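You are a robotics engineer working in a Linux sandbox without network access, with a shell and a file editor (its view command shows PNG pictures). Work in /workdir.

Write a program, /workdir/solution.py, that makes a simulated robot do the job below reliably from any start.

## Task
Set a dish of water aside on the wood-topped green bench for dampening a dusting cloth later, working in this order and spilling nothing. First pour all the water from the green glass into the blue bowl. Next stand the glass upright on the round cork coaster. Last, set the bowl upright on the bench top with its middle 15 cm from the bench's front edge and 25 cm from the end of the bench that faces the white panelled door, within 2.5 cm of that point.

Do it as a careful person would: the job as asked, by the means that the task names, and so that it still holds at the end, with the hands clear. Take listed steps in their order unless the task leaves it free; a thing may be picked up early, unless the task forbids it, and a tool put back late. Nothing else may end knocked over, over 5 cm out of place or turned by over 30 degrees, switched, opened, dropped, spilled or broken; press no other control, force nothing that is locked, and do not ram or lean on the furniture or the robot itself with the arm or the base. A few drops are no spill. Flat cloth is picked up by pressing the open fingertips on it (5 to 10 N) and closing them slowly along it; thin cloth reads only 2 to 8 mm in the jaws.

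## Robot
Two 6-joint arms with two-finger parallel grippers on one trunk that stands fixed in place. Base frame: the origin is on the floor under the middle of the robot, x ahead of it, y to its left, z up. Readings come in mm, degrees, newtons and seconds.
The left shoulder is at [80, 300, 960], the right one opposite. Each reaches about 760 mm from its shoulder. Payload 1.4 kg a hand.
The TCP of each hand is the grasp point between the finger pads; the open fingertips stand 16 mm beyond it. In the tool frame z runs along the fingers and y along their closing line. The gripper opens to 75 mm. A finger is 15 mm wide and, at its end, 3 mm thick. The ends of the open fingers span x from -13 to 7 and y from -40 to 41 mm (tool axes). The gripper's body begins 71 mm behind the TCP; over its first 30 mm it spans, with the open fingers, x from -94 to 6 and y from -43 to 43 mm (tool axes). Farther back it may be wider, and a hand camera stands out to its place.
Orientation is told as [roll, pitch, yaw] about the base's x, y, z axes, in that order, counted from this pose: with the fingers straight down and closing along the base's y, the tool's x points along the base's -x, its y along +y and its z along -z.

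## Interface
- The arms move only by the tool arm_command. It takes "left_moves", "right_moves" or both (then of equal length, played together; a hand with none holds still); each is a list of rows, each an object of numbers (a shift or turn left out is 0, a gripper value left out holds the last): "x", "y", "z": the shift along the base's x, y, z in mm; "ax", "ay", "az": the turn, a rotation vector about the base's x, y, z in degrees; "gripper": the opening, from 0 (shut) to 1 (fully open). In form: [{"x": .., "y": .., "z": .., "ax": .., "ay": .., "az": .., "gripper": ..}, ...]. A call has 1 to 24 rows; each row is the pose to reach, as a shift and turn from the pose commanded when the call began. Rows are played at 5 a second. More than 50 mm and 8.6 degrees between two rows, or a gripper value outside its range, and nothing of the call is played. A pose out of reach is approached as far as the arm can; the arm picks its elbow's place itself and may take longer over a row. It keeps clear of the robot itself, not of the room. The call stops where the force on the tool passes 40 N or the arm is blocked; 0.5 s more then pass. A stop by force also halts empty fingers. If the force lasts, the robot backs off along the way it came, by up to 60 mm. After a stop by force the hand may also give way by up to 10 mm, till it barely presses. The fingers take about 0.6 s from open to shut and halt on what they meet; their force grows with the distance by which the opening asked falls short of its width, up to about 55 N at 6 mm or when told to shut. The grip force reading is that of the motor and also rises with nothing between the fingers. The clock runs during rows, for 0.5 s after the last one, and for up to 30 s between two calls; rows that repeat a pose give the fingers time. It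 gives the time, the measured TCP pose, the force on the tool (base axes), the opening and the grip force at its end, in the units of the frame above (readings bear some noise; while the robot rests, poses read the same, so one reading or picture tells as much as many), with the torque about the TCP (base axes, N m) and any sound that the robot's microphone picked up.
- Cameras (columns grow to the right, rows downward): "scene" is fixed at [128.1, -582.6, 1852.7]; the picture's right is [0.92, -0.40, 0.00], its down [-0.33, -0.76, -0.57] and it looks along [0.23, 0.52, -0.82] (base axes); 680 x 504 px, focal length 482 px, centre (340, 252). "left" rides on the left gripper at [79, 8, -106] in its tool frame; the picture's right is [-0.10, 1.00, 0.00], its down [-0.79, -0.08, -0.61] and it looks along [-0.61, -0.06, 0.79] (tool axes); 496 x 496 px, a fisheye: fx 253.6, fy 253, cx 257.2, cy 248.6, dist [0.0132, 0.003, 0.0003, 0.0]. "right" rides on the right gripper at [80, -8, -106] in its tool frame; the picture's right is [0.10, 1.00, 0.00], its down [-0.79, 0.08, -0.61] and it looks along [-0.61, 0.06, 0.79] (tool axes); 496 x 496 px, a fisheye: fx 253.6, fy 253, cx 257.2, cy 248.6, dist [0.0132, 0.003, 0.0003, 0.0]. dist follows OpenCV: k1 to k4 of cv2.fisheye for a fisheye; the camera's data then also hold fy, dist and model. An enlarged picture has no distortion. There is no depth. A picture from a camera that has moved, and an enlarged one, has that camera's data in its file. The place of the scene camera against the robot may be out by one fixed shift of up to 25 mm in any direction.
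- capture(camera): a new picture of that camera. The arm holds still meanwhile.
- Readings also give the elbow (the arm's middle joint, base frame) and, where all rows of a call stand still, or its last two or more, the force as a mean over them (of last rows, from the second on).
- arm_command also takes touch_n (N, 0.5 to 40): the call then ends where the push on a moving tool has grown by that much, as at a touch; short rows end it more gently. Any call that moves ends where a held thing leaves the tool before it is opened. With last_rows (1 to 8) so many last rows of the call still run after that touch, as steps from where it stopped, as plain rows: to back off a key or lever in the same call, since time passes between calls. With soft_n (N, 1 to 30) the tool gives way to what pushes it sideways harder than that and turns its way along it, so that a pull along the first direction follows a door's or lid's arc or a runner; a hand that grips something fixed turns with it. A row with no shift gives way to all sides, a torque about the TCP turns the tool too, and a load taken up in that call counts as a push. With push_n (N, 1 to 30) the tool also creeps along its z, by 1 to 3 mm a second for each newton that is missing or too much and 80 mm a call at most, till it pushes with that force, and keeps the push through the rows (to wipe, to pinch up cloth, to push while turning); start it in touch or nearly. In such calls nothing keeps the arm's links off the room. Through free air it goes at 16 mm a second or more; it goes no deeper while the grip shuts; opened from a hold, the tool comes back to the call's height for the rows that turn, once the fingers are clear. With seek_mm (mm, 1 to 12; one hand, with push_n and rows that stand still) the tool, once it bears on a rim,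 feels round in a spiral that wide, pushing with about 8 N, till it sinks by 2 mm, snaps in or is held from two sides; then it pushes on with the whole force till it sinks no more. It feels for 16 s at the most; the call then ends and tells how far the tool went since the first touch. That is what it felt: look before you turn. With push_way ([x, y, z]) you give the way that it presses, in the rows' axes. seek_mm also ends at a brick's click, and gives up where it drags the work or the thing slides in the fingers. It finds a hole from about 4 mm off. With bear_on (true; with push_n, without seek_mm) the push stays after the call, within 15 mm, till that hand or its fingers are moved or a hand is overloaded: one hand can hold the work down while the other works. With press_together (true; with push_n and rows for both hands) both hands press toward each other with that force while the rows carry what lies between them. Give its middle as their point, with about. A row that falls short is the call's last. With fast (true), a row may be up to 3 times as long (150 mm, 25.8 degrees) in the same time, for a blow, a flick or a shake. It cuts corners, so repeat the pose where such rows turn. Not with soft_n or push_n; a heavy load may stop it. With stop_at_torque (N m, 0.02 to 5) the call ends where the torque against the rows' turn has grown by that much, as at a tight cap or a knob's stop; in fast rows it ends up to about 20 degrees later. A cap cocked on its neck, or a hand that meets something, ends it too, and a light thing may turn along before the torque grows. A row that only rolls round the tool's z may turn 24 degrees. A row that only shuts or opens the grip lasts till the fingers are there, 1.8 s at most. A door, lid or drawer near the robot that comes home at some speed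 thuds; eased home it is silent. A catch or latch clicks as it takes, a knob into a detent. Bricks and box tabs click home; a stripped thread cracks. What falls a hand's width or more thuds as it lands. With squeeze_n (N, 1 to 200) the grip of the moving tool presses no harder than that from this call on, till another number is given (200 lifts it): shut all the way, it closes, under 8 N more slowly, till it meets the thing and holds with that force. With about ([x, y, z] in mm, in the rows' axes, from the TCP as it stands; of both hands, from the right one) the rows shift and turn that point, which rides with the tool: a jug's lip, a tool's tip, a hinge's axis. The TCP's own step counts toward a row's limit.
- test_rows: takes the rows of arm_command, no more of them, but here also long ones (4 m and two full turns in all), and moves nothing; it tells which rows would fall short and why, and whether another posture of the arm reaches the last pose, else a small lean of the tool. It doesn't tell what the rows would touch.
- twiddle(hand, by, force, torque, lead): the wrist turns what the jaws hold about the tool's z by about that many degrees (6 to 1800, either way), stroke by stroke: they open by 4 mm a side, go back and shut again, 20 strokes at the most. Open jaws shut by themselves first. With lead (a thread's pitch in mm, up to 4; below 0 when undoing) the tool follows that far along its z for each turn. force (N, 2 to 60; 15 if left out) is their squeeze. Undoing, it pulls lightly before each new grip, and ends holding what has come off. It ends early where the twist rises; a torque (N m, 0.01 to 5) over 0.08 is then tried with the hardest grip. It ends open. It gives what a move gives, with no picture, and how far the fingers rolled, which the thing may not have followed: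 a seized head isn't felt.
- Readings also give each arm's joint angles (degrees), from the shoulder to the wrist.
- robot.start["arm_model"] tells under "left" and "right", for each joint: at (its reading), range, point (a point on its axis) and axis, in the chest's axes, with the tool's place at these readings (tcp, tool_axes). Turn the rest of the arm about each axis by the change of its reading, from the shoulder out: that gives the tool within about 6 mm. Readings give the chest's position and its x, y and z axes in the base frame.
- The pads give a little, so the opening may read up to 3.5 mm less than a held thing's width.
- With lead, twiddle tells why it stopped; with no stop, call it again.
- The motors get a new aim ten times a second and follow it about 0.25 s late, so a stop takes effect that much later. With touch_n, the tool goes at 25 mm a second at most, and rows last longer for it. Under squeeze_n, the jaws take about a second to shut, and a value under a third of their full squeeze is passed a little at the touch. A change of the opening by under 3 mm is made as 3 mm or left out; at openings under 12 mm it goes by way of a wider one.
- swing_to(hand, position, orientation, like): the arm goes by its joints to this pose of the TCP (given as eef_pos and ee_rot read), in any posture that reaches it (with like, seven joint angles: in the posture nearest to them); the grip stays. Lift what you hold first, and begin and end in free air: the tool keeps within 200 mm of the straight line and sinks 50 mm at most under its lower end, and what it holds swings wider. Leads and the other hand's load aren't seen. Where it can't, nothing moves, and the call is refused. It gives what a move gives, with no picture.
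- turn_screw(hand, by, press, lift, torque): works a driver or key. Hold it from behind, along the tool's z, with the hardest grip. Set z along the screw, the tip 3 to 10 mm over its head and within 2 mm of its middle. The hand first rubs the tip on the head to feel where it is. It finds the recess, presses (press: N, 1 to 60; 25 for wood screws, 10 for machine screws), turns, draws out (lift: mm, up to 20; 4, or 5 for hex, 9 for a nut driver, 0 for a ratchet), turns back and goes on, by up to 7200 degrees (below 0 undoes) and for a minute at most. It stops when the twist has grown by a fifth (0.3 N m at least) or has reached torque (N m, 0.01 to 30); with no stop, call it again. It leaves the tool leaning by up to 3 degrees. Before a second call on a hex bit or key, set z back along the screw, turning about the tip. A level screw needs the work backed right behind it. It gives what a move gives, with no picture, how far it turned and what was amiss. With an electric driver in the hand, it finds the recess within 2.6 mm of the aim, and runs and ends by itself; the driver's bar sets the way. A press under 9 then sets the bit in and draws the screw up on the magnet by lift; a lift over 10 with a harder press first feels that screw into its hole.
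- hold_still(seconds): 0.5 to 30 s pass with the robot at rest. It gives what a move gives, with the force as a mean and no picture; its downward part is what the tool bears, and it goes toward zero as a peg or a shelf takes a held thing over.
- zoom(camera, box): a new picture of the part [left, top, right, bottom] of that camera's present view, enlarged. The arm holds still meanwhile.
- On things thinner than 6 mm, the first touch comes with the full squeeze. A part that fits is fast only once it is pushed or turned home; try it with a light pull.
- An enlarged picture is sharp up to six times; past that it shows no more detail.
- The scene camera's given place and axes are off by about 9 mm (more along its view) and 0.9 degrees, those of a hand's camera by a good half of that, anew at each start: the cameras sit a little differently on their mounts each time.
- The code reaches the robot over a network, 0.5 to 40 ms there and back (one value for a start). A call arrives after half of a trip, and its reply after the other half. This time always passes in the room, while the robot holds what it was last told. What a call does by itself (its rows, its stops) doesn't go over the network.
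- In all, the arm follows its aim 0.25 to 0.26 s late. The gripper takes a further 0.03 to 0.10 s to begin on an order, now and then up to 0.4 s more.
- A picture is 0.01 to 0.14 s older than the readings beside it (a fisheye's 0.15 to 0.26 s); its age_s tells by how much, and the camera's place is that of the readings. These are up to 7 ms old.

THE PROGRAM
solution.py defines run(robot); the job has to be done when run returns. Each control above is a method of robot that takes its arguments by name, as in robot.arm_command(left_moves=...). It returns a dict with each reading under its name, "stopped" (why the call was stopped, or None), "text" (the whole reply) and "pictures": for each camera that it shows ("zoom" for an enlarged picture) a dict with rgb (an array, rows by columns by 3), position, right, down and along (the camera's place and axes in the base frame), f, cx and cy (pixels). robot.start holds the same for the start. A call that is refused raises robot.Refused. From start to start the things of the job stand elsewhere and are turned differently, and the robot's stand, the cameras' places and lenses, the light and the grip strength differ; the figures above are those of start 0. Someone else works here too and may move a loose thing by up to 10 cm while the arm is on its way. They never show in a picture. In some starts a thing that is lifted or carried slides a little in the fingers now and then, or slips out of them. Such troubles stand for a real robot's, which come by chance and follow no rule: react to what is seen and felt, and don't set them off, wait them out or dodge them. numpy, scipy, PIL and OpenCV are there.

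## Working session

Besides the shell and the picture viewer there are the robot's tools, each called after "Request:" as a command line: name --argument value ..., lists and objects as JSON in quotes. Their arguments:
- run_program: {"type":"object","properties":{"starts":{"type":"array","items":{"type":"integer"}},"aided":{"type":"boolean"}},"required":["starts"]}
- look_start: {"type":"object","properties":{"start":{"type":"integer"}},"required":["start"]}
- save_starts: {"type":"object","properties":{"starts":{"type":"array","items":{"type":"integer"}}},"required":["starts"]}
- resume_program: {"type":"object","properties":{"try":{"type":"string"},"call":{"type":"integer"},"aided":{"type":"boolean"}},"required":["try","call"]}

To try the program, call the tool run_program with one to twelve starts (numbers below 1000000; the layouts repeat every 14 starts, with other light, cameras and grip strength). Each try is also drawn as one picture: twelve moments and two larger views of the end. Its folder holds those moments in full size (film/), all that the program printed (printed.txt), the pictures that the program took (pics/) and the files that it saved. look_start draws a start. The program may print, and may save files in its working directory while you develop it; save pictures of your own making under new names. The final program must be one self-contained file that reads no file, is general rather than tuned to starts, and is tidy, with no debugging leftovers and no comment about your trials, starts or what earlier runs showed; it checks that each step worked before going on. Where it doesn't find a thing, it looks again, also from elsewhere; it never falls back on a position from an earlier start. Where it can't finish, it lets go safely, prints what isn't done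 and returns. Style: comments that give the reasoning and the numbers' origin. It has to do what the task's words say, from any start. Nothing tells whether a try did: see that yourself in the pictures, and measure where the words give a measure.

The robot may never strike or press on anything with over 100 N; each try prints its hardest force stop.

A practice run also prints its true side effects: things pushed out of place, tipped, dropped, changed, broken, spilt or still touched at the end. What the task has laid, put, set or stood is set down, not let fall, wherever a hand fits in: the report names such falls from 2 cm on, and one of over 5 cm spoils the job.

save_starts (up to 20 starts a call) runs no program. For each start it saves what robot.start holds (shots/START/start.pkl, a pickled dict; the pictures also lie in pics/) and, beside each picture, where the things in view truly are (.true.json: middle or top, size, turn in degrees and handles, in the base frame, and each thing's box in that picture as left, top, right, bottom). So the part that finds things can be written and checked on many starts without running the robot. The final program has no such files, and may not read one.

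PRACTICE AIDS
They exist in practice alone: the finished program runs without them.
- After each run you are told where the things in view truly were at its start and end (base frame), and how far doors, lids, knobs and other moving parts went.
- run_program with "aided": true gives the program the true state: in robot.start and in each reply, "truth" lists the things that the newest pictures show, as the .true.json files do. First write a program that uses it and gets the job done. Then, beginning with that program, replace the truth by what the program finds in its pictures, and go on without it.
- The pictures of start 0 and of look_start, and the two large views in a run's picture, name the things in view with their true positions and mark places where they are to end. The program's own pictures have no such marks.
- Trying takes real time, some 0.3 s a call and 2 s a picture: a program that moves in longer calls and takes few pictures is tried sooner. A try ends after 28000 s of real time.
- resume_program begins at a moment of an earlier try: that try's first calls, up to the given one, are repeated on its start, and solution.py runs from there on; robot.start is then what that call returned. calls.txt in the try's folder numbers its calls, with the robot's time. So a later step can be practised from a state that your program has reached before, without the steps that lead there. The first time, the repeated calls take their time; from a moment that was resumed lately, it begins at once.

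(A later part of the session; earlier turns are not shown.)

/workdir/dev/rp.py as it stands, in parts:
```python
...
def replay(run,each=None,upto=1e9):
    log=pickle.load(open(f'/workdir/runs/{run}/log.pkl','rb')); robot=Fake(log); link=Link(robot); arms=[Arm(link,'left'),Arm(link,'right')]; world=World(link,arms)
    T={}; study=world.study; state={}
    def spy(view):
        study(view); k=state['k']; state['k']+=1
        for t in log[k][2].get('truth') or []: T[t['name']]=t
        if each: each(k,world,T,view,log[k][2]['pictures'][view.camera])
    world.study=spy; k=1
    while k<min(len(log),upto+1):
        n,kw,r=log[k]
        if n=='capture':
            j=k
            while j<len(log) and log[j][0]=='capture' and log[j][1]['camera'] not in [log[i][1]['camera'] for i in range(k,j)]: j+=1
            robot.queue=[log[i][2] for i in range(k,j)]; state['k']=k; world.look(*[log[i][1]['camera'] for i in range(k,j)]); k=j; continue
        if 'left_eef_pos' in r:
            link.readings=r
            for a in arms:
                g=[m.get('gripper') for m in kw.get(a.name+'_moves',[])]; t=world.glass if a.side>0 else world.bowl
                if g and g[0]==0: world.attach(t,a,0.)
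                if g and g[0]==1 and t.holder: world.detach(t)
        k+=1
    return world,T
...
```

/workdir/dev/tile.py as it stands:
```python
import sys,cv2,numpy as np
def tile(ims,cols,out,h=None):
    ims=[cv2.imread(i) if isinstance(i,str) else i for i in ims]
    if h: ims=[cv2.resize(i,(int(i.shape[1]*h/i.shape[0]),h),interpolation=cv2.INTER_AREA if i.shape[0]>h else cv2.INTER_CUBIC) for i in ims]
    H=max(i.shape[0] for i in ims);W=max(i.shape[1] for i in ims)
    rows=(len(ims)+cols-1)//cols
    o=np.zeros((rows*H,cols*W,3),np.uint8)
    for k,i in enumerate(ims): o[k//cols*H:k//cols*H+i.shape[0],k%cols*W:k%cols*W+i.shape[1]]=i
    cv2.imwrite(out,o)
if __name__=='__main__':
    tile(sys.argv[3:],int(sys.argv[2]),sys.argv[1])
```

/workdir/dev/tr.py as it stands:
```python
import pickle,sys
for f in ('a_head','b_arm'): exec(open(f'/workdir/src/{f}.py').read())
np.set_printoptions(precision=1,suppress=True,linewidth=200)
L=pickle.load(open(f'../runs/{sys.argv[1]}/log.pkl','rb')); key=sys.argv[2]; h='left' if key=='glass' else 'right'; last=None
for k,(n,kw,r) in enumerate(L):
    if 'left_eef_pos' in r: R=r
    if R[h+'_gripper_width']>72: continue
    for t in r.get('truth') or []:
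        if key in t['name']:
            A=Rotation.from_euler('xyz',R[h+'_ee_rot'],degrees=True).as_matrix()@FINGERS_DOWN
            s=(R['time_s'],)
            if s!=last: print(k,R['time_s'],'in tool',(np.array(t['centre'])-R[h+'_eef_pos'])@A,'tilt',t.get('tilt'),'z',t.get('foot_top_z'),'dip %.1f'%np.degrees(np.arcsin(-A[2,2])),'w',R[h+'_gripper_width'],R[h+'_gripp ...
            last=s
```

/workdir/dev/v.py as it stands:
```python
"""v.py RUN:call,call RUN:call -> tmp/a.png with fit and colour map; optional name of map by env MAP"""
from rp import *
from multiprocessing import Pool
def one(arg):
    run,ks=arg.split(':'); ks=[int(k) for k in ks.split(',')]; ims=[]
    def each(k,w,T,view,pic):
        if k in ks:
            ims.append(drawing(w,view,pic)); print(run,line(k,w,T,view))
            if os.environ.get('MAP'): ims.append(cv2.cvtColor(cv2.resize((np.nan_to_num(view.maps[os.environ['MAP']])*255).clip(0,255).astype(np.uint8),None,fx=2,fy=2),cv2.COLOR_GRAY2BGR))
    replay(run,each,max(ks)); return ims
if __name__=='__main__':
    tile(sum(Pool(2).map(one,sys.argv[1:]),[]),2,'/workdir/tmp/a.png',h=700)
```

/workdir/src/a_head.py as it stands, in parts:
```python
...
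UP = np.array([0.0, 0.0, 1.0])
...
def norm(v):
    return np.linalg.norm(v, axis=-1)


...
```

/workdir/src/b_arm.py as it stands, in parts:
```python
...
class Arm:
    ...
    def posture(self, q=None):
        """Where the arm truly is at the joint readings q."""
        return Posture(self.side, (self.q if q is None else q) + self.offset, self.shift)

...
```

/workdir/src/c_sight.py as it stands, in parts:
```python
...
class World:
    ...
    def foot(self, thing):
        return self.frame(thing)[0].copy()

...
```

```bash
cd /workdir; tail -22 runs/024_start109/log.txt | cut -c1-200; echo; awk '$1>=50' runs/024_start212/log.txt | grep -v " go " | cut -c1-200
```

```text
44 pour -110.0 -50.0 20.0 1
45 go left miss 4.2 -> 4.2 w 3.30 width 65.2
47 look ('scene', 'left')  gla+[-5.8 2.4 1.2] H(h 102.4 dip 3.3 z 17.2 tilt 0.4) bow+[-4.1 2.7 -0. ] can+[-7.  2.3 0. ] coa+[-7.1 2.5 -0.4]
48 go left miss 1.2 -> 1.2 w 3.30 width 65.2
50 look ('scene', 'left')  gla+[-5.1 2.3 2.2] H(h 102.0 dip 2.8 z 21.2 tilt 0.2) bow+[-4.2 2.8 -0. ] can+[-7.  2.3 -0. ] coa+[-7.2 2.5 -0.3]
53 look ('scene', 'left')  gla+[-5.9 3.8 1.9] H(h 102.2 dip 3.0 z 46.5 tilt 29.9) bow+[-4.2 2.7 -0. ] can+[-7.1 2.2 0. ] coa+[-7.2 2.5 -0.3]
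54 72 8.829517889165993  gla+[-6.  4.7 1.9] H(h 102.2 dip 3.0 z 123.7 tilt 71.9) bow+[-4.2 2.7 -0. ] can+[-7.1 2.2 0. ] coa+[-7.2 2.5 -0.3]
55 112 7.940550405653854  gla+[-7.1 4.9 2.2] H(h 102.2 dip 3.0 z 204.4 tilt 111.9) bow+[-4.2 2.7 -0. ] can+[-7.1 2.2 0. ] coa+[-7.2 2.5 -0.3]
60 poured 110.6914253197388 [  6.7  14.1 113.8] w 2.563043680201377  gla+[-5.  2.1 -0.2] H(h 102.6 dip 4.6 z 191.8 tilt 110.7) bow+[-4.4 2.8 -0. ] can+[-6.9 2.2 -0. ] coa+[-7.1 2.3 -0.4]
62 upright w 2.563043680201377
64 look ('scene', 'left')  gla+[-5.1 4.5 0.9] H(h 101.4 dip 6.9 z 26.2 tilt 4.7) bow+[-4.4 2.8 -0. ] can+[-7.  2.1 -0. ] coa+[-7.1 2.3 -0.4]
64 stand glass spin 0.0 [-0. -0. -1.] [ 0. -0.  0.] 1
65 go left miss 6.6 -> 6.6 w 2.56 width 65.0
67 look ('scene', 'left')  gla+[-5.1 2.4 0.3] H(h 101.3 dip 6.6 z 33.3 tilt 0.5) bow+[-4.4 2.8 -0. ] can+[-7.  2.1 -0. ] coa+[-7.1 2.3 -0.4]
68 go left miss 6.0 -> 6.0 w 2.56 width 65.0
70 look ('scene', 'left')  gla+[-5.7 2.2 0.9] H(h 101.5 dip 6.8 z 32.9 tilt 1.0) bow-[-4.4 2.8 -0. ] can+[-6.9 2.2 -0. ] coa+[-7.1 2.3 -0.4]
71 go left miss 6.2 -> 6.2 w 2.56 width 65.0
73 look ('scene', 'left')  gla+[-5.9 1.9 0.3] H(h 101.5 dip 6.5 z 33.3 tilt 0.3) bow+[-4.4 2.8 0. ] can+[-6.9 2.2 0. ] coa+[-7.  2.3 -0.4]
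75 go left miss 8.2 -> 4.9 w 2.19 width 64.5
77 look ('scene', 'left')  gla+[-6.2 1.4 -1.1] H(h 98.1 dip 8.5 z 25.9 tilt 1.2) bow+[-4.4 2.8 -0. ] can+[-6.8 2.2 0. ] coa+[-6.9 2.3 -0.4]
78 go left miss 1.4 -> 1.4 w 2.19 width 64.5
80 look ('scene', 'left')  gla+[-5.1 2.4 -0.5] H(h 97.9 dip 8.0 z 31.5 tilt 1.3) bow+[-4.3 2.7 -0. ] can+[-6.6 2.4 0. ] coa+[-6.6 2.3 -0.4]

51 upright w 2.6
53 look ('scene', 'left')  gla+[-5.7 -1.  1.6] H(h 93.7 dip 8.4 z 23.6 tilt 0.6) bow+[-5.4 -1.2 -0. ] can+[-5.7 -2.2 0. ] coa+[-6.7 -2.4 0. ]
53 INTERRUPTED forced
57 down [ 2.7 -2.1  1. ] 64.3
63 recovered  gla+[-6.5 -0.4 -0. ] bow+[-5.9 -0.8 -0. ] can+[-6.1 -1.8 -0. ] coa+[-7. -2. 0.]
63 take left glass dip 55 spin -70 [-0. -0. -1.] 2
66 look ('scene', 'left')  gla+[-6.5 -0.4 -0. ] bow+[-5.8 -0.8 -0. ] can+[-6.1 -1.8 -0. ] coa+[-6.9 -2.  0. ]
69 look ('scene', 'left')  gla+[-6.6 -0.4 -0. ] bow+[-5.8 -0.8 -0. ] can+[-6.1 -1.8 -0. ] coa+[-6.9 -2.  0. ]
72 look ('scene', 'left')  gla+[-6.6 -0.4 -0. ] bow+[-5.7 -0.8 -0. ] can+[-6. -1.8 0. ] coa+[-6.9 -2.  0. ]
76 look ('left',)  gla+[-6.6 -0.4 -0. ] bow+[-5.8 -0.7 -0. ] can-[-6.1 -1.9 0. ] coa-[-6.9 -2.  0. ]
81 look ('left',)  gla+[-6.6 -0.5 -0. ] bow+[-5.8 -0.7 -0. ] can-[-6.1 -1.9 0. ] coa-[-6.9 -2.  0. ]
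82 shut 64.1
83 lift miss 0.7 -> 0.7 w 2.60 63.6
85 look ('left', 'scene')  gla+[-7.1 -1. -0.4] H(h 94.8 dip 55.4 z 22.6 tilt 0.7) bow+[-5.8 -0.7 -0. ] can+[-6.1 -1.9 -0. ] coa+[-6.9 -2.  0. ]
85 stand glass spin 20.0 [-0. -0. -1.] [-6.  -0.2 -0. ] 1
88 look ('scene', 'left')  gla+[-6. -1.1 -0.4] H(h 89.7 dip 57.6 z 28.7 tilt 2.2) bow+[-5.8 -0.7 -0. ] can+[-6.1 -1.8 -0. ] coa+[-6.9 -1.8 0. ]
91 look ('scene', 'left')  gla+[-5.9 -1.5 -0.1] H(h 89.1 dip 58.1 z 35.0 tilt 3.6) bow+[-5.8 -0.7 -0. ] can+[-6.1 -1.7 -0. ] coa+[-6.9 -1.7 0.1]
94 look ('scene', 'left')  gla+[-6.2 -1.6 -0.5] H(h 89.1 dip 58.2 z 35.6 tilt 3.2) bow-[-5.8 -0.7 -0. ] can+[-6.1 -1.7 0. ] coa+[-6.9 -1.7 0.1]
97 look ('scene', 'left')  gla+[-5.7 -1.1 -3.5] H(h 86.1 dip 57.6 z 37.5 tilt 1.9) bow-[-5.8 -0.7 -0. ] can+[-6.1 -1.7 -0. ] coa+[-6.8 -1.7 0.1]
97 CHANGED the glass has slid in the fingers
97 INTERRUPTED held like this, the glass cannot be brought to its place
102 down [-0.4 -1.5 -1. ] 62.4
108 recovered  gla+[-6.9 -1. -0.5] bow+[-6.3 -0.6 -0. ] can+[-6.6 -1.5 -0. ] coa+[-7.3 -1.5 0. ]
108 take right bowl dip 36 spin 60 [-0. -0. -1.] 2
111 look ('scene', 'right')  gla+[-7. -1. -0.5] bow+[-6.3 -0.7 -0. ] can+[-6.7 -1.6 0. ] coa+[-7.4 -1.5 -0. ]
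114 look ('scene', 'right')  gla+[-7. -1.1 -0.5] bow+[-6.2 -0.7 -0. ] can+[-6.8 -1.6 -0. ] coa+[-7.4 -1.5 -0. ]
117 look ('scene', 'right')  gla+[-7.1 -1.1 -0.5] bow+[-6.2 -0.7 -0. ] can+[-6.8 -1.6 -0. ] coa+[-7.4 -1.5 -0. ]
120 look ('scene', 'right')  gla+[-7.1 -1.1 -0.5] bow+[-6.1 -0.7 -0. ] can+[-6.8 -1.7 0. ] coa+[-7.5 -1.5 -0. ]
123 look ('scene', 'right')  gla+[-7. -1.1 -0.5] bow+[-6.2 -0.7 -0. ] can+[-6.7 -1.6 -0. ] coa+[-7.4 -1.5 -0. ]
128 look ('right',)  gla-[-7.1 -1.1 -0.5] bow+[-6.2 -0.7 -0. ] can-[-6.8 -1.6 -0. ] coa-[-7.4 -1.5 -0. ]
132 look ('right',)  gla-[-7.1 -1.1 -0.5] bow+[-6.2 -0.7 -0. ] can-[-6.8 -1.6 -0. ] coa-[-7.4 -1.5 -0. ]
133 shut 8.4
134 lift miss 3.2 -> 3.2 w 3.70 8.4
136 look ('right', 'scene')  gla+[-7.1 -1.1 -0.5] bow+[-4.9 -1.1 -2.1] H(h 48.5 dip 36.9 z 17.9 tilt 0.9) can+[-6.8 -1.6 -0. ] coa+[-7.5 -1.5 -0. ]
136 stand bowl spin 40.0 [-0. -0. -1.] [0. 0. 0.] 1
139 look ('scene', 'right')  gla+[-7.1 -1.1 -0.5] bow+[-3.9 -1.6 -2.2] H(h 48.7 dip 37.1 z 18.8 tilt 0.4) can+[-6.8 -1.6 -0. ] coa+[-7.5 -1.5 -0. ]
142 look ('scene', 'right')  gla+[-7.1 -1.2 -0.5] bow+[-15.  -6.8  9.5] H(h 50.1 dip 36.8 z 26.5 tilt 1.2) can+[-6.8 -1.6 0. ] coa+[-7.5 -1.5 -0. ]
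145 look ('scene', 'right')  gla+[-7.1 -1.2 -0.5] bow+[-12.4 -0.6  7.4] H(h 53.2 dip 40.9 z 16.5 tilt 3.9) can+[-6.8 -1.6 0. ] coa+[-7.5 -1.5 -0. ]
151 down [ 9.1  4.3 10.1] 3.4
158 look_at right  gla+[-8.3 -0.8 -0.5] bow+[-9.  0.6 -0. ] can+[-8. -1.2 0. ] coa+[-8.7 -1.1 -0. ]
158 placed bowl [14.2  2.   0. ]
158 take right bowl dip 36 spin 40 [-0. -0. -1.] 1
161 look ('scene', 'right')  gla+[-8.5 -0.9 -0.5] bow+[-8.6 0.5 -0. ] can+[-8.1 -1.2 0. ] coa+[-8.8 -1.2 -0. ]
164 look ('scene', 'right')  gla+[-8.5 -0.9 -0.5] bow+[-8.4 0.6 -0. ] can+[-8.2 -1.3 0. ] coa+[-8.9 -1.2 -0. ]
167 look ('scene', 'right')  gla+[-8.6 -0.9 -0.5] bow+[-8.3 0.6 -0. ] can+[-8.2 -1.3 0. ] coa+[-8.9 -1.2 -0. ]
170 look ('right',)  gla-[-8.6 -0.9 -0.5] bow+[-8.4 0.6 -0. ] can-[-8.2 -1.2 0. ] coa-[-8.9 -1.2 -0. ]
173 look ('right',)  gla-[-8.5 -0.9 -0.5] bow+[-8.5 0.5 -0. ] can-[-8.1 -1.3 0. ] coa-[-8.9 -1.2 -0. ]
174 shut 4.3
176 lift miss 8.1 -> 3.8 w 3.31 3.4
178 look ('right', 'scene')  gla+[-8.5 -0.9 -0.5] bow+[-8.9 4.7 8.5] H(h 53.2 dip 38.3 z 13.5 tilt 2.0) can+[-8.1 -1.3 -0. ] coa+[-8.9 -1.2 -0. ]
178 stand bowl spin 40.0 [-0. -0. -1.] [0. 0. 0.] 1
181 look ('scene', 'right')  gla+[-8.6 -0.9 -0.5] bow+[-8.9 2.8 5. ] H(h 56.7 dip 37.4 z 13.0 tilt 1.5) can+[-8.2 -1.3 -0. ] coa+[-8.9 -1.2 -0. ]
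181 INTERRUPTED the bowl has slid too far in the fingers
185 down [5.4 4.4 3.1] 3.4
191 recovered  gla+[-8.9 0. -0.5] bow+[-7.9 0.9 -0. ] can+[-8.5 -0.5 -0. ] coa+[-9.2 -0.3 -0.1]
```

```bash
cd /workdir; awk '$1<=48' runs/024_start217/log.txt | grep -v " go " | cut -c1-200; echo;  awk '$1>=55 && $1<=104' runs/024_start216/log.txt | cut -c1-200; cd dev; python3 tr.py 024_start212 bowl | cut -c1-150; python3 tr.py 024_start212 glass | cut -c1-150 | tail -22
```

```text
4 look_at right  gla+[-8.6 -7.1 -0. ] bow+[-5.9 -3.3 -0. ] can+[-9.8 -6.6 -0. ] coa+[-10.3 -5.7 -0. ]
8 look_at left  gla+[-6.4 -3.9 -0. ] bow+[-5.2 -1.8 -0. ] can+[-7. -2.5 -0. ] coa+[-9. -3.8 -0. ]
11 look_at right  gla+[-6.4 -3.7 -0. ] bow+[-5.4 -1. -0. ] can-[-7.1 -2.2 0. ] coa+[-9.2 -3.5 -0. ]
14 look_at left  gla+[-6.1 -3.2 -0. ] bow+[-4.8 -1.7 -0. ] can-[-7.1 -1.4 0. ] coa+[-8. -2.7 0.1]
17 look_at right  gla+[-6.3 -3.1 0. ] bow+[-4.8 -1.5 0. ] can-[-7.3 -1.3 0. ] coa+[-8.1 -2.5 0.1]
17 take right glass dip 5 spin 60 [-0. -0. -1.] 2
20 look ('scene', 'right')  gla+[-7. -3. -0.] bow+[-5.2 -1.5 -0. ] can-[-8. -1.4 0. ] coa+[-8.7 -2.3 0.2]
23 look ('scene', 'right')  gla+[-6.9 -3.1 -0. ] bow+[-5.1 -1.6 -0. ] can-[-7.9 -1.5 0. ] coa+[-8.6 -2.4 0.2]
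26 look ('scene', 'right')  gla+[-6.9 -3.2 -0. ] bow+[-5. -1.6 -0. ] can-[-8. -1.5 0. ] coa+[-8.6 -2.3 0.2]
29 look ('scene', 'right')  gla+[-6.9 -3.2 -0. ] bow+[-5. -1.5 -0. ] can-[-8. -1.5 0. ] coa+[-8.6 -2.3 0.2]
32 look ('scene', 'right')  gla+[-6.8 -3.2 -0. ] bow+[-5. -1.5 -0. ] can-[-7.9 -1.5 0. ] coa+[-8.5 -2.3 0.1]
35 look ('scene', 'right')  gla+[-6.8 -3.1 -0. ] bow+[-4.9 -1.6 -0. ] can-[-7.8 -1.5 0. ] coa+[-8.5 -2.4 0.2]
38 look ('scene', 'right')  gla+[-6.9 -3.1 -0. ] bow+[-4.9 -1.8 -0. ] can-[-7.9 -1.4 0. ] coa+[-8.5 -2.3 0.1]
45 look ('right',)  gla+[-6.8 -2.9 -0. ] bow-[-4.9 -1.8 -0. ] can+[-2.1 54.9 -0. ] coa-[-8.3 -2.2 0.1]
45 CHANGED the can has moved

55 lift miss 2.0 -> 2.0 w 3.30 65.3
57 look ('right', 'scene')  gla+[-10.8  0.3  2.4] H(h 100.4 dip 3.1 z 22.4 tilt 2.4) bow+[-11.9  1.1 -0. ] can+[-8.3 -0.5 -0. ] coa+[-9.7 -0.5 -0.2]
57 pour -35.0 10.0 20.0 1
58 go right miss 2.8 -> 2.8 w 3.30 width 65.3
60 look ('scene', 'right')  gla+[-12.7  1.1  0.8] H(h 100.8 dip 4.4 z 22.8 tilt 1.5) bow+[-12.  1.1 -0. ] can+[-8.3 -0.6 0. ] coa+[-9.7 -0.7 -0.2]
61 go right miss 3.7 -> 3.7 w 3.30 width 65.3
63 look ('scene', 'right')  gla+[-12.7  2.1  1.2] H(h 100.4 dip 4.1 z 26.3 tilt 1.5) bow+[-12.1  1.1 -0. ] can+[-8.4 -0.6 -0. ] coa+[-9.8 -0.7 -0.2]
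67 look ('scene', 'right')  gla+[-11.1  1.6  1.3] H(h 100.7 dip 4.0 z 45.0 tilt 30.0) bow+[-12.2  1.1 -0. ] can+[-8.4 -0.7 0. ] coa+[-9.9 -0.8 -0.2]
68 72 0.9149073838087735  gla+[-12.8  1.3 -0.6] H(h 100.7 dip 4.0 z 115.3 tilt 72.0) bow+[-12.2  1.1 -0. ] can+[-8.4 -0.7 0. ] coa+[-9.9 -0.8 -0.2]
69 112 4.591082510814506  gla+[-15.9 -0.1  1.9] H(h 100.7 dip 4.0 z 200.1 tilt 111.9) bow+[-12.2  1.1 -0. ] can+[-8.4 -0.7 0. ] coa+[-9.9 -0.8 -0.2]
72 poured 109.1141314826376 [ -9.6   7.3 120.1] w 2.6  gla+[-13.  -0.  -0.3] H(h 101.2 dip 7.3 z 195.0 tilt 109.1) bow+[-12.1  1.  -0. ] can+[-8.4 -0.7 -0. ] coa+[-9.9 -0.8 -0.2]
74 upright w 2.6
76 look ('scene', 'right')  gla+[-12.7  2.3  0.8] H(h 101.1 dip 8.3 z 24.0 tilt 4.2) bow+[-12.1  1.  -0. ] can+[-8.4 -0.6 -0. ] coa+[-9.9 -0.8 -0.2]
76 CHANGED the glass has slid in the fingers
76 stand glass spin 40.0 [-0. -0. -1.] [0. 0. 0.] 1
77 go right miss 6.7 -> 6.7 w 2.60 width 64.9
79 look ('scene', 'right')  gla+[-13.  1.1  1.5] H(h 100.6 dip 7.9 z 30.5 tilt 0.6) bow+[-12.1  1.  -0. ] can+[-8.4 -0.6 0. ] coa+[-9.9 -0.8 -0.2]
80 go right miss 3.5 -> 3.5 w 2.60 width 64.9
82 look ('scene', 'right')  gla+[-12.5  0.8  2.2] H(h 100.1 dip 8.3 z 28.2 tilt 0.6) bow+[-12.1  1.  -0. ] can+[-8.4 -0.6 0. ] coa+[-10.  -0.8 -0.2]
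83 go right miss 6.5 -> 6.5 w 2.60 width 64.2
85 look ('scene', 'right')  gla+[-11.9 -0.3 -1. ] H(h 97.2 dip 7.9 z 34.0 tilt 0.5) bow+[-12.2  1.  0. ] can+[-8.5 -0.8 0. ] coa+[-10.1 -0.9 -0.2]
87 go right miss 8.0 -> 3.8 w 2.34 width 64.2
89 look ('scene', 'right')  gla+[-10.7 -0.6  1.4] H(h 95.2 dip 8.4 z 32.4 tilt 0.4) bow+[-12.1  1.  -0. ] can+[-8.4 -0.7 0. ] coa+[-10.1 -0.8 -0.1]
90 go right miss 3.3 -> 3.3 w 2.34 width 64.2
92 look ('scene', 'right')  gla+[-10.7 -1.5  1.3] H(h 94.8 dip 8.9 z 31.3 tilt 0.3) bow+[-12.  1. -0.] can+[-8.4 -0.6 -0. ] coa+[-10.  -0.8 -0.1]
93 go right miss 1.4 -> 1.4 w 2.34 width 64.2
94 go right miss 2.6 -> 2.6 w 2.34 width 64.2
95 down [2.4 1.8 0.6] 64.2
99 go right miss 8.5 -> 1.3 w 0.00 width 75.0
102 go right miss 1.4 -> 1.4 w 0.00 width 75.0
104 look_at right  gla+[-10.  -1.1 -0.5] bow+[-12.6  1.  -0. ] can+[-9.1 -0.6 -0. ] coa+[-10.7 -0.7 -0.2]
104 placed glass [3.7 1.5 0. ]
104 take right bowl dip 36 spin 10 [-0. -0. -1.] 1
133 186.9 in tool [ 37.7 -57.4  21. ] tilt 3 z [897.0, 969.0] dip 33.4 w 8.4 55.9
134 189.4 in tool [ 37.6 -55.2  21.7] tilt 2 z [916.0, 986.0] dip 33.8 w 8.4 56.0
137 192.9 in tool [ 36.8 -54.9  22.3] tilt 2 z [917.0, 987.0] dip 33.4 w 8.2 55.9
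140 196.6 in tool [ 41.4 -54.3  40. ] tilt 2 z [914.0, 982.0] dip 32.5 w 3.6 55.7
143 200.4 in tool [ 41.5 -54.4  40. ] tilt 2 z [906.0, 974.0] dip 34.0 w 3.6 56.3
146 203.3 in tool [ 43.7 -52.5  42.9] tilt 6 z [905.0, 981.0] dip 37.5 w 3.4 56.0
147 205.1 in tool [ 43.  -53.   43.1] tilt 4 z [898.0, 970.0] dip 36.5 w 3.4 55.9
148 206.2 in tool [ 43.2 -53.1  42.2] tilt 4 z [897.0, 970.0] dip 36.2 w 3.4 56.0
149 207.3 in tool [ 42.6 -53.7  42.8] tilt 4 z [897.0, 970.0] dip 36.2 w 3.4 56.1
150 208.5 in tool [ 41.6 -53.6  42.8] tilt 4 z [897.0, 970.0] dip 36.2 w 3.4 56.3
151 211.0 in tool [ 41.7 -54.3  41.8] tilt 4 z [896.0, 970.0] dip 34.6 w 3.4 55.4
152 212.2 in tool [ 43.3 -54.   42.1] tilt 4 z [897.0, 970.0] dip 34.5 w 3.4 56.2
174 242.0 in tool [ 34.1 -56.2  23.1] tilt 4 z [897.0, 970.0] dip 33.5 w 4.3 55.7
175 244.5 in tool [ 48.5 -53.3  33.8] tilt 3 z [911.0, 984.0] dip 32.5 w 3.4 55.7
176 245.7 in tool [ 49.4 -54.8  33.5] tilt 3 z [900.0, 971.0] dip 33.8 w 3.4 56.2
179 249.1 in tool [ 48.2 -53.4  33.8] tilt 5 z [901.0, 977.0] dip 35.6 w 3.4 56.2
184 253.5 in tool [ 48.2 -52.4  33.9] tilt 3 z [897.0, 969.0] dip 34.1 w 3.4 56.1
185 256.1 in tool [ 47.3 -54.5  32.6] tilt 3 z [897.0, 969.0] dip 32.3 w 3.4 55.8
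186 257.2 in tool [ 47.8 -55.6  33.4] tilt 3 z [897.0, 969.0] dip 32.3 w 3.4 55.6
35 51.0 in tool [36.9  4.4 11.2] tilt 3 z [924.0, 1059.0] dip 4.8 w 64.3 55.6
38 54.6 in tool [35.2  4.1 14.1] tilt 4 z [923.0, 1058.0] dip 4.7 w 64.3 55.9
41 59.0 in tool [35.3  2.7  9.7] tilt 29 z [922.0, 1080.0] dip 25.3 w 64.3 56.2
42 60.2 in tool [35.5  2.4  9.2] tilt 29 z [920.0, 1078.0] dip 25.7 w 64.3 56.1
45 65.4 in tool [30.2  4.   5.3] tilt 70 z [962.0, 1093.0] dip 43.8 w 64.3 56.4
46 69.5 in tool [27.6  9.7 -0.2] tilt 111 z [1000.0, 1133.0] dip 38.6 w 64.3 55.4
47 73.0 in tool [27.6  9.7 -0.2] tilt 111 z [1000.0, 1133.0] dip 38.6 w 64.3 55.8
50 77.1 in tool [31.7  1.2  7.6] tilt 54 z [934.0, 1085.0] dip 38.8 w 64.3 55.9
51 80.1 in tool [36.   3.8 13.9] tilt 2 z [921.0, 1054.0] dip 6.4 w 64.3 55.2
56 84.4 in tool [35.5  4.2 12.9] tilt 2 z [904.0, 1036.0] dip 6.5 w 64.3 55.3
57 86.9 in tool [34.4  3.5 13.3] tilt 3 z [899.0, 1033.0] dip 5.7 w 64.3 55.7
58 88.1 in tool [34.8  4.3 13.2] tilt 3 z [899.0, 1033.0] dip 5.7 w 64.3 55.4
82 116.5 in tool [20.3  4.5 28.1] tilt 0 z [900.0, 1030.0] dip 51.8 w 64.1 56.0
83 119.0 in tool [20.1  4.1 27.7] tilt 1 z [922.0, 1053.0] dip 51.9 w 63.6 52.7
86 123.0 in tool [15.7  2.  25.1] tilt 3 z [927.0, 1062.0] dip 52.4 w 62.9 49.3
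89 126.5 in tool [15.9  0.4 24.2] tilt 4 z [932.0, 1068.0] dip 52.2 w 62.9 50.2
92 130.0 in tool [15.5 -1.  23.5] tilt 3 z [934.0, 1069.0] dip 53.3 w 62.9 49.5
95 133.7 in tool [20.4  0.3 21.9] tilt 3 z [931.0, 1065.0] dip 54.8 w 62.9 49.9
100 148.3 in tool [18.6  0.1 17.2] tilt 1 z [911.0, 1043.0] dip 57.1 w 62.4 46.2
101 149.4 in tool [16.3 -1.5 15.8] tilt 1 z [910.0, 1041.0] dip 57.8 w 62.4 46.9
102 152.0 in tool [12.9 -1.8 15.3] tilt 0 z [906.0, 1037.0] dip 57.4 w 62.4 46.3
103 153.1 in tool [13.3 -1.6 15.9] tilt 0 z [906.0, 1036.0] dip 57.4 w 62.4 46.5
```

```bash
cd /workdir/dev; export OMP_NUM_THREADS=1; python3 - <<'EOF'
s=open('rp.py').read()
s=s.replace("; t=world.glass if a.side>0 else world.bowl\n","; t=min((world.glass,world.bowl),key=lambda t:norm(world.foot(t)+70*UP-a.posture().tcp))\n")
open('rp.py','w').write(s)
EOF
awk '$1>=45 && $1<=75' ../runs/024_start217/log.txt | grep -v " go " | cut -c1-200; MAP=can python3 v.py 024_start217:45 024_start212:142
```

```text
45 look ('right',)  gla+[-6.8 -2.9 -0. ] bow-[-4.9 -1.8 -0. ] can+[-2.1 54.9 -0. ] coa-[-8.3 -2.2 0.1]
45 CHANGED the can has moved
52 look_at right  gla+[-6.9 -3. -0. ] bow+[-4.9 -1.8 0. ] can-[-2.2 55.7 -0. ] coa+[-8.3 -2.2 0.1]
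52 take right glass dip 5 spin 60 [-0. -0. -1.] 2
55 look ('scene', 'right')  gla+[-6.8 -3. -0. ] bow+[-4.8 -1.8 -0. ] can-[-2.2 55.8 -0. ] coa+[-8.3 -2.2 0.1]
58 look ('scene', 'right')  gla+[-6.8 -3.  0. ] bow+[-4.8 -1.9 0. ] can-[-2.4 54.4 0. ] coa+[-8.3 -2.3 0.1]
61 look ('scene', 'right')  gla+[-6.8 -3.  0. ] bow+[-4.7 -1.8 0. ] can-[-2.4 54.4 0. ] coa+[-8.3 -2.2 0.1]
64 look ('scene', 'right')  gla+[-6.8 -3.  0. ] bow+[-4.7 -1.8 0. ] can-[-2.4 54.7 0. ] coa+[-8.3 -2.2 0.1]
67 look ('scene', 'right')  gla+[-6.8 -3.  0. ] bow+[-4.7 -1.8 0. ] can-[-2.4 54.8 0. ] coa+[-8.3 -2.2 0.1]
70 look ('scene', 'right')  gla+[-6.8 -3.  0. ] bow+[-4.7 -1.8 -0. ] can-[-2.4 54.9 0. ] coa+[-8.3 -2.2 0.1]
73 look ('scene', 'right')  gla+[-6.8 -3.  0. ] bow+[-4.7 -1.7 -0. ] can-[-2.3 54.9 0. ] coa+[-8.3 -2.2 0.1]
024_start217 45 rig gla+[-6.8 -2.9 -0. ] bow-[-4.9 -1.8 -0. ] can+[-2.1 54.9 -0. ] coa-[-8.3 -2.2 0.1]
024_start212 142 rig gla+[-7.2 -1. -0.5] bow+[-15.1 -6.7  9.6] H(h 49.9 dip 36.9 z 26.6 tilt 1.3 w 3.6) can+[-6.9 -1.5 0. ] coa+[-7.5 -1.4 -0. ]
```

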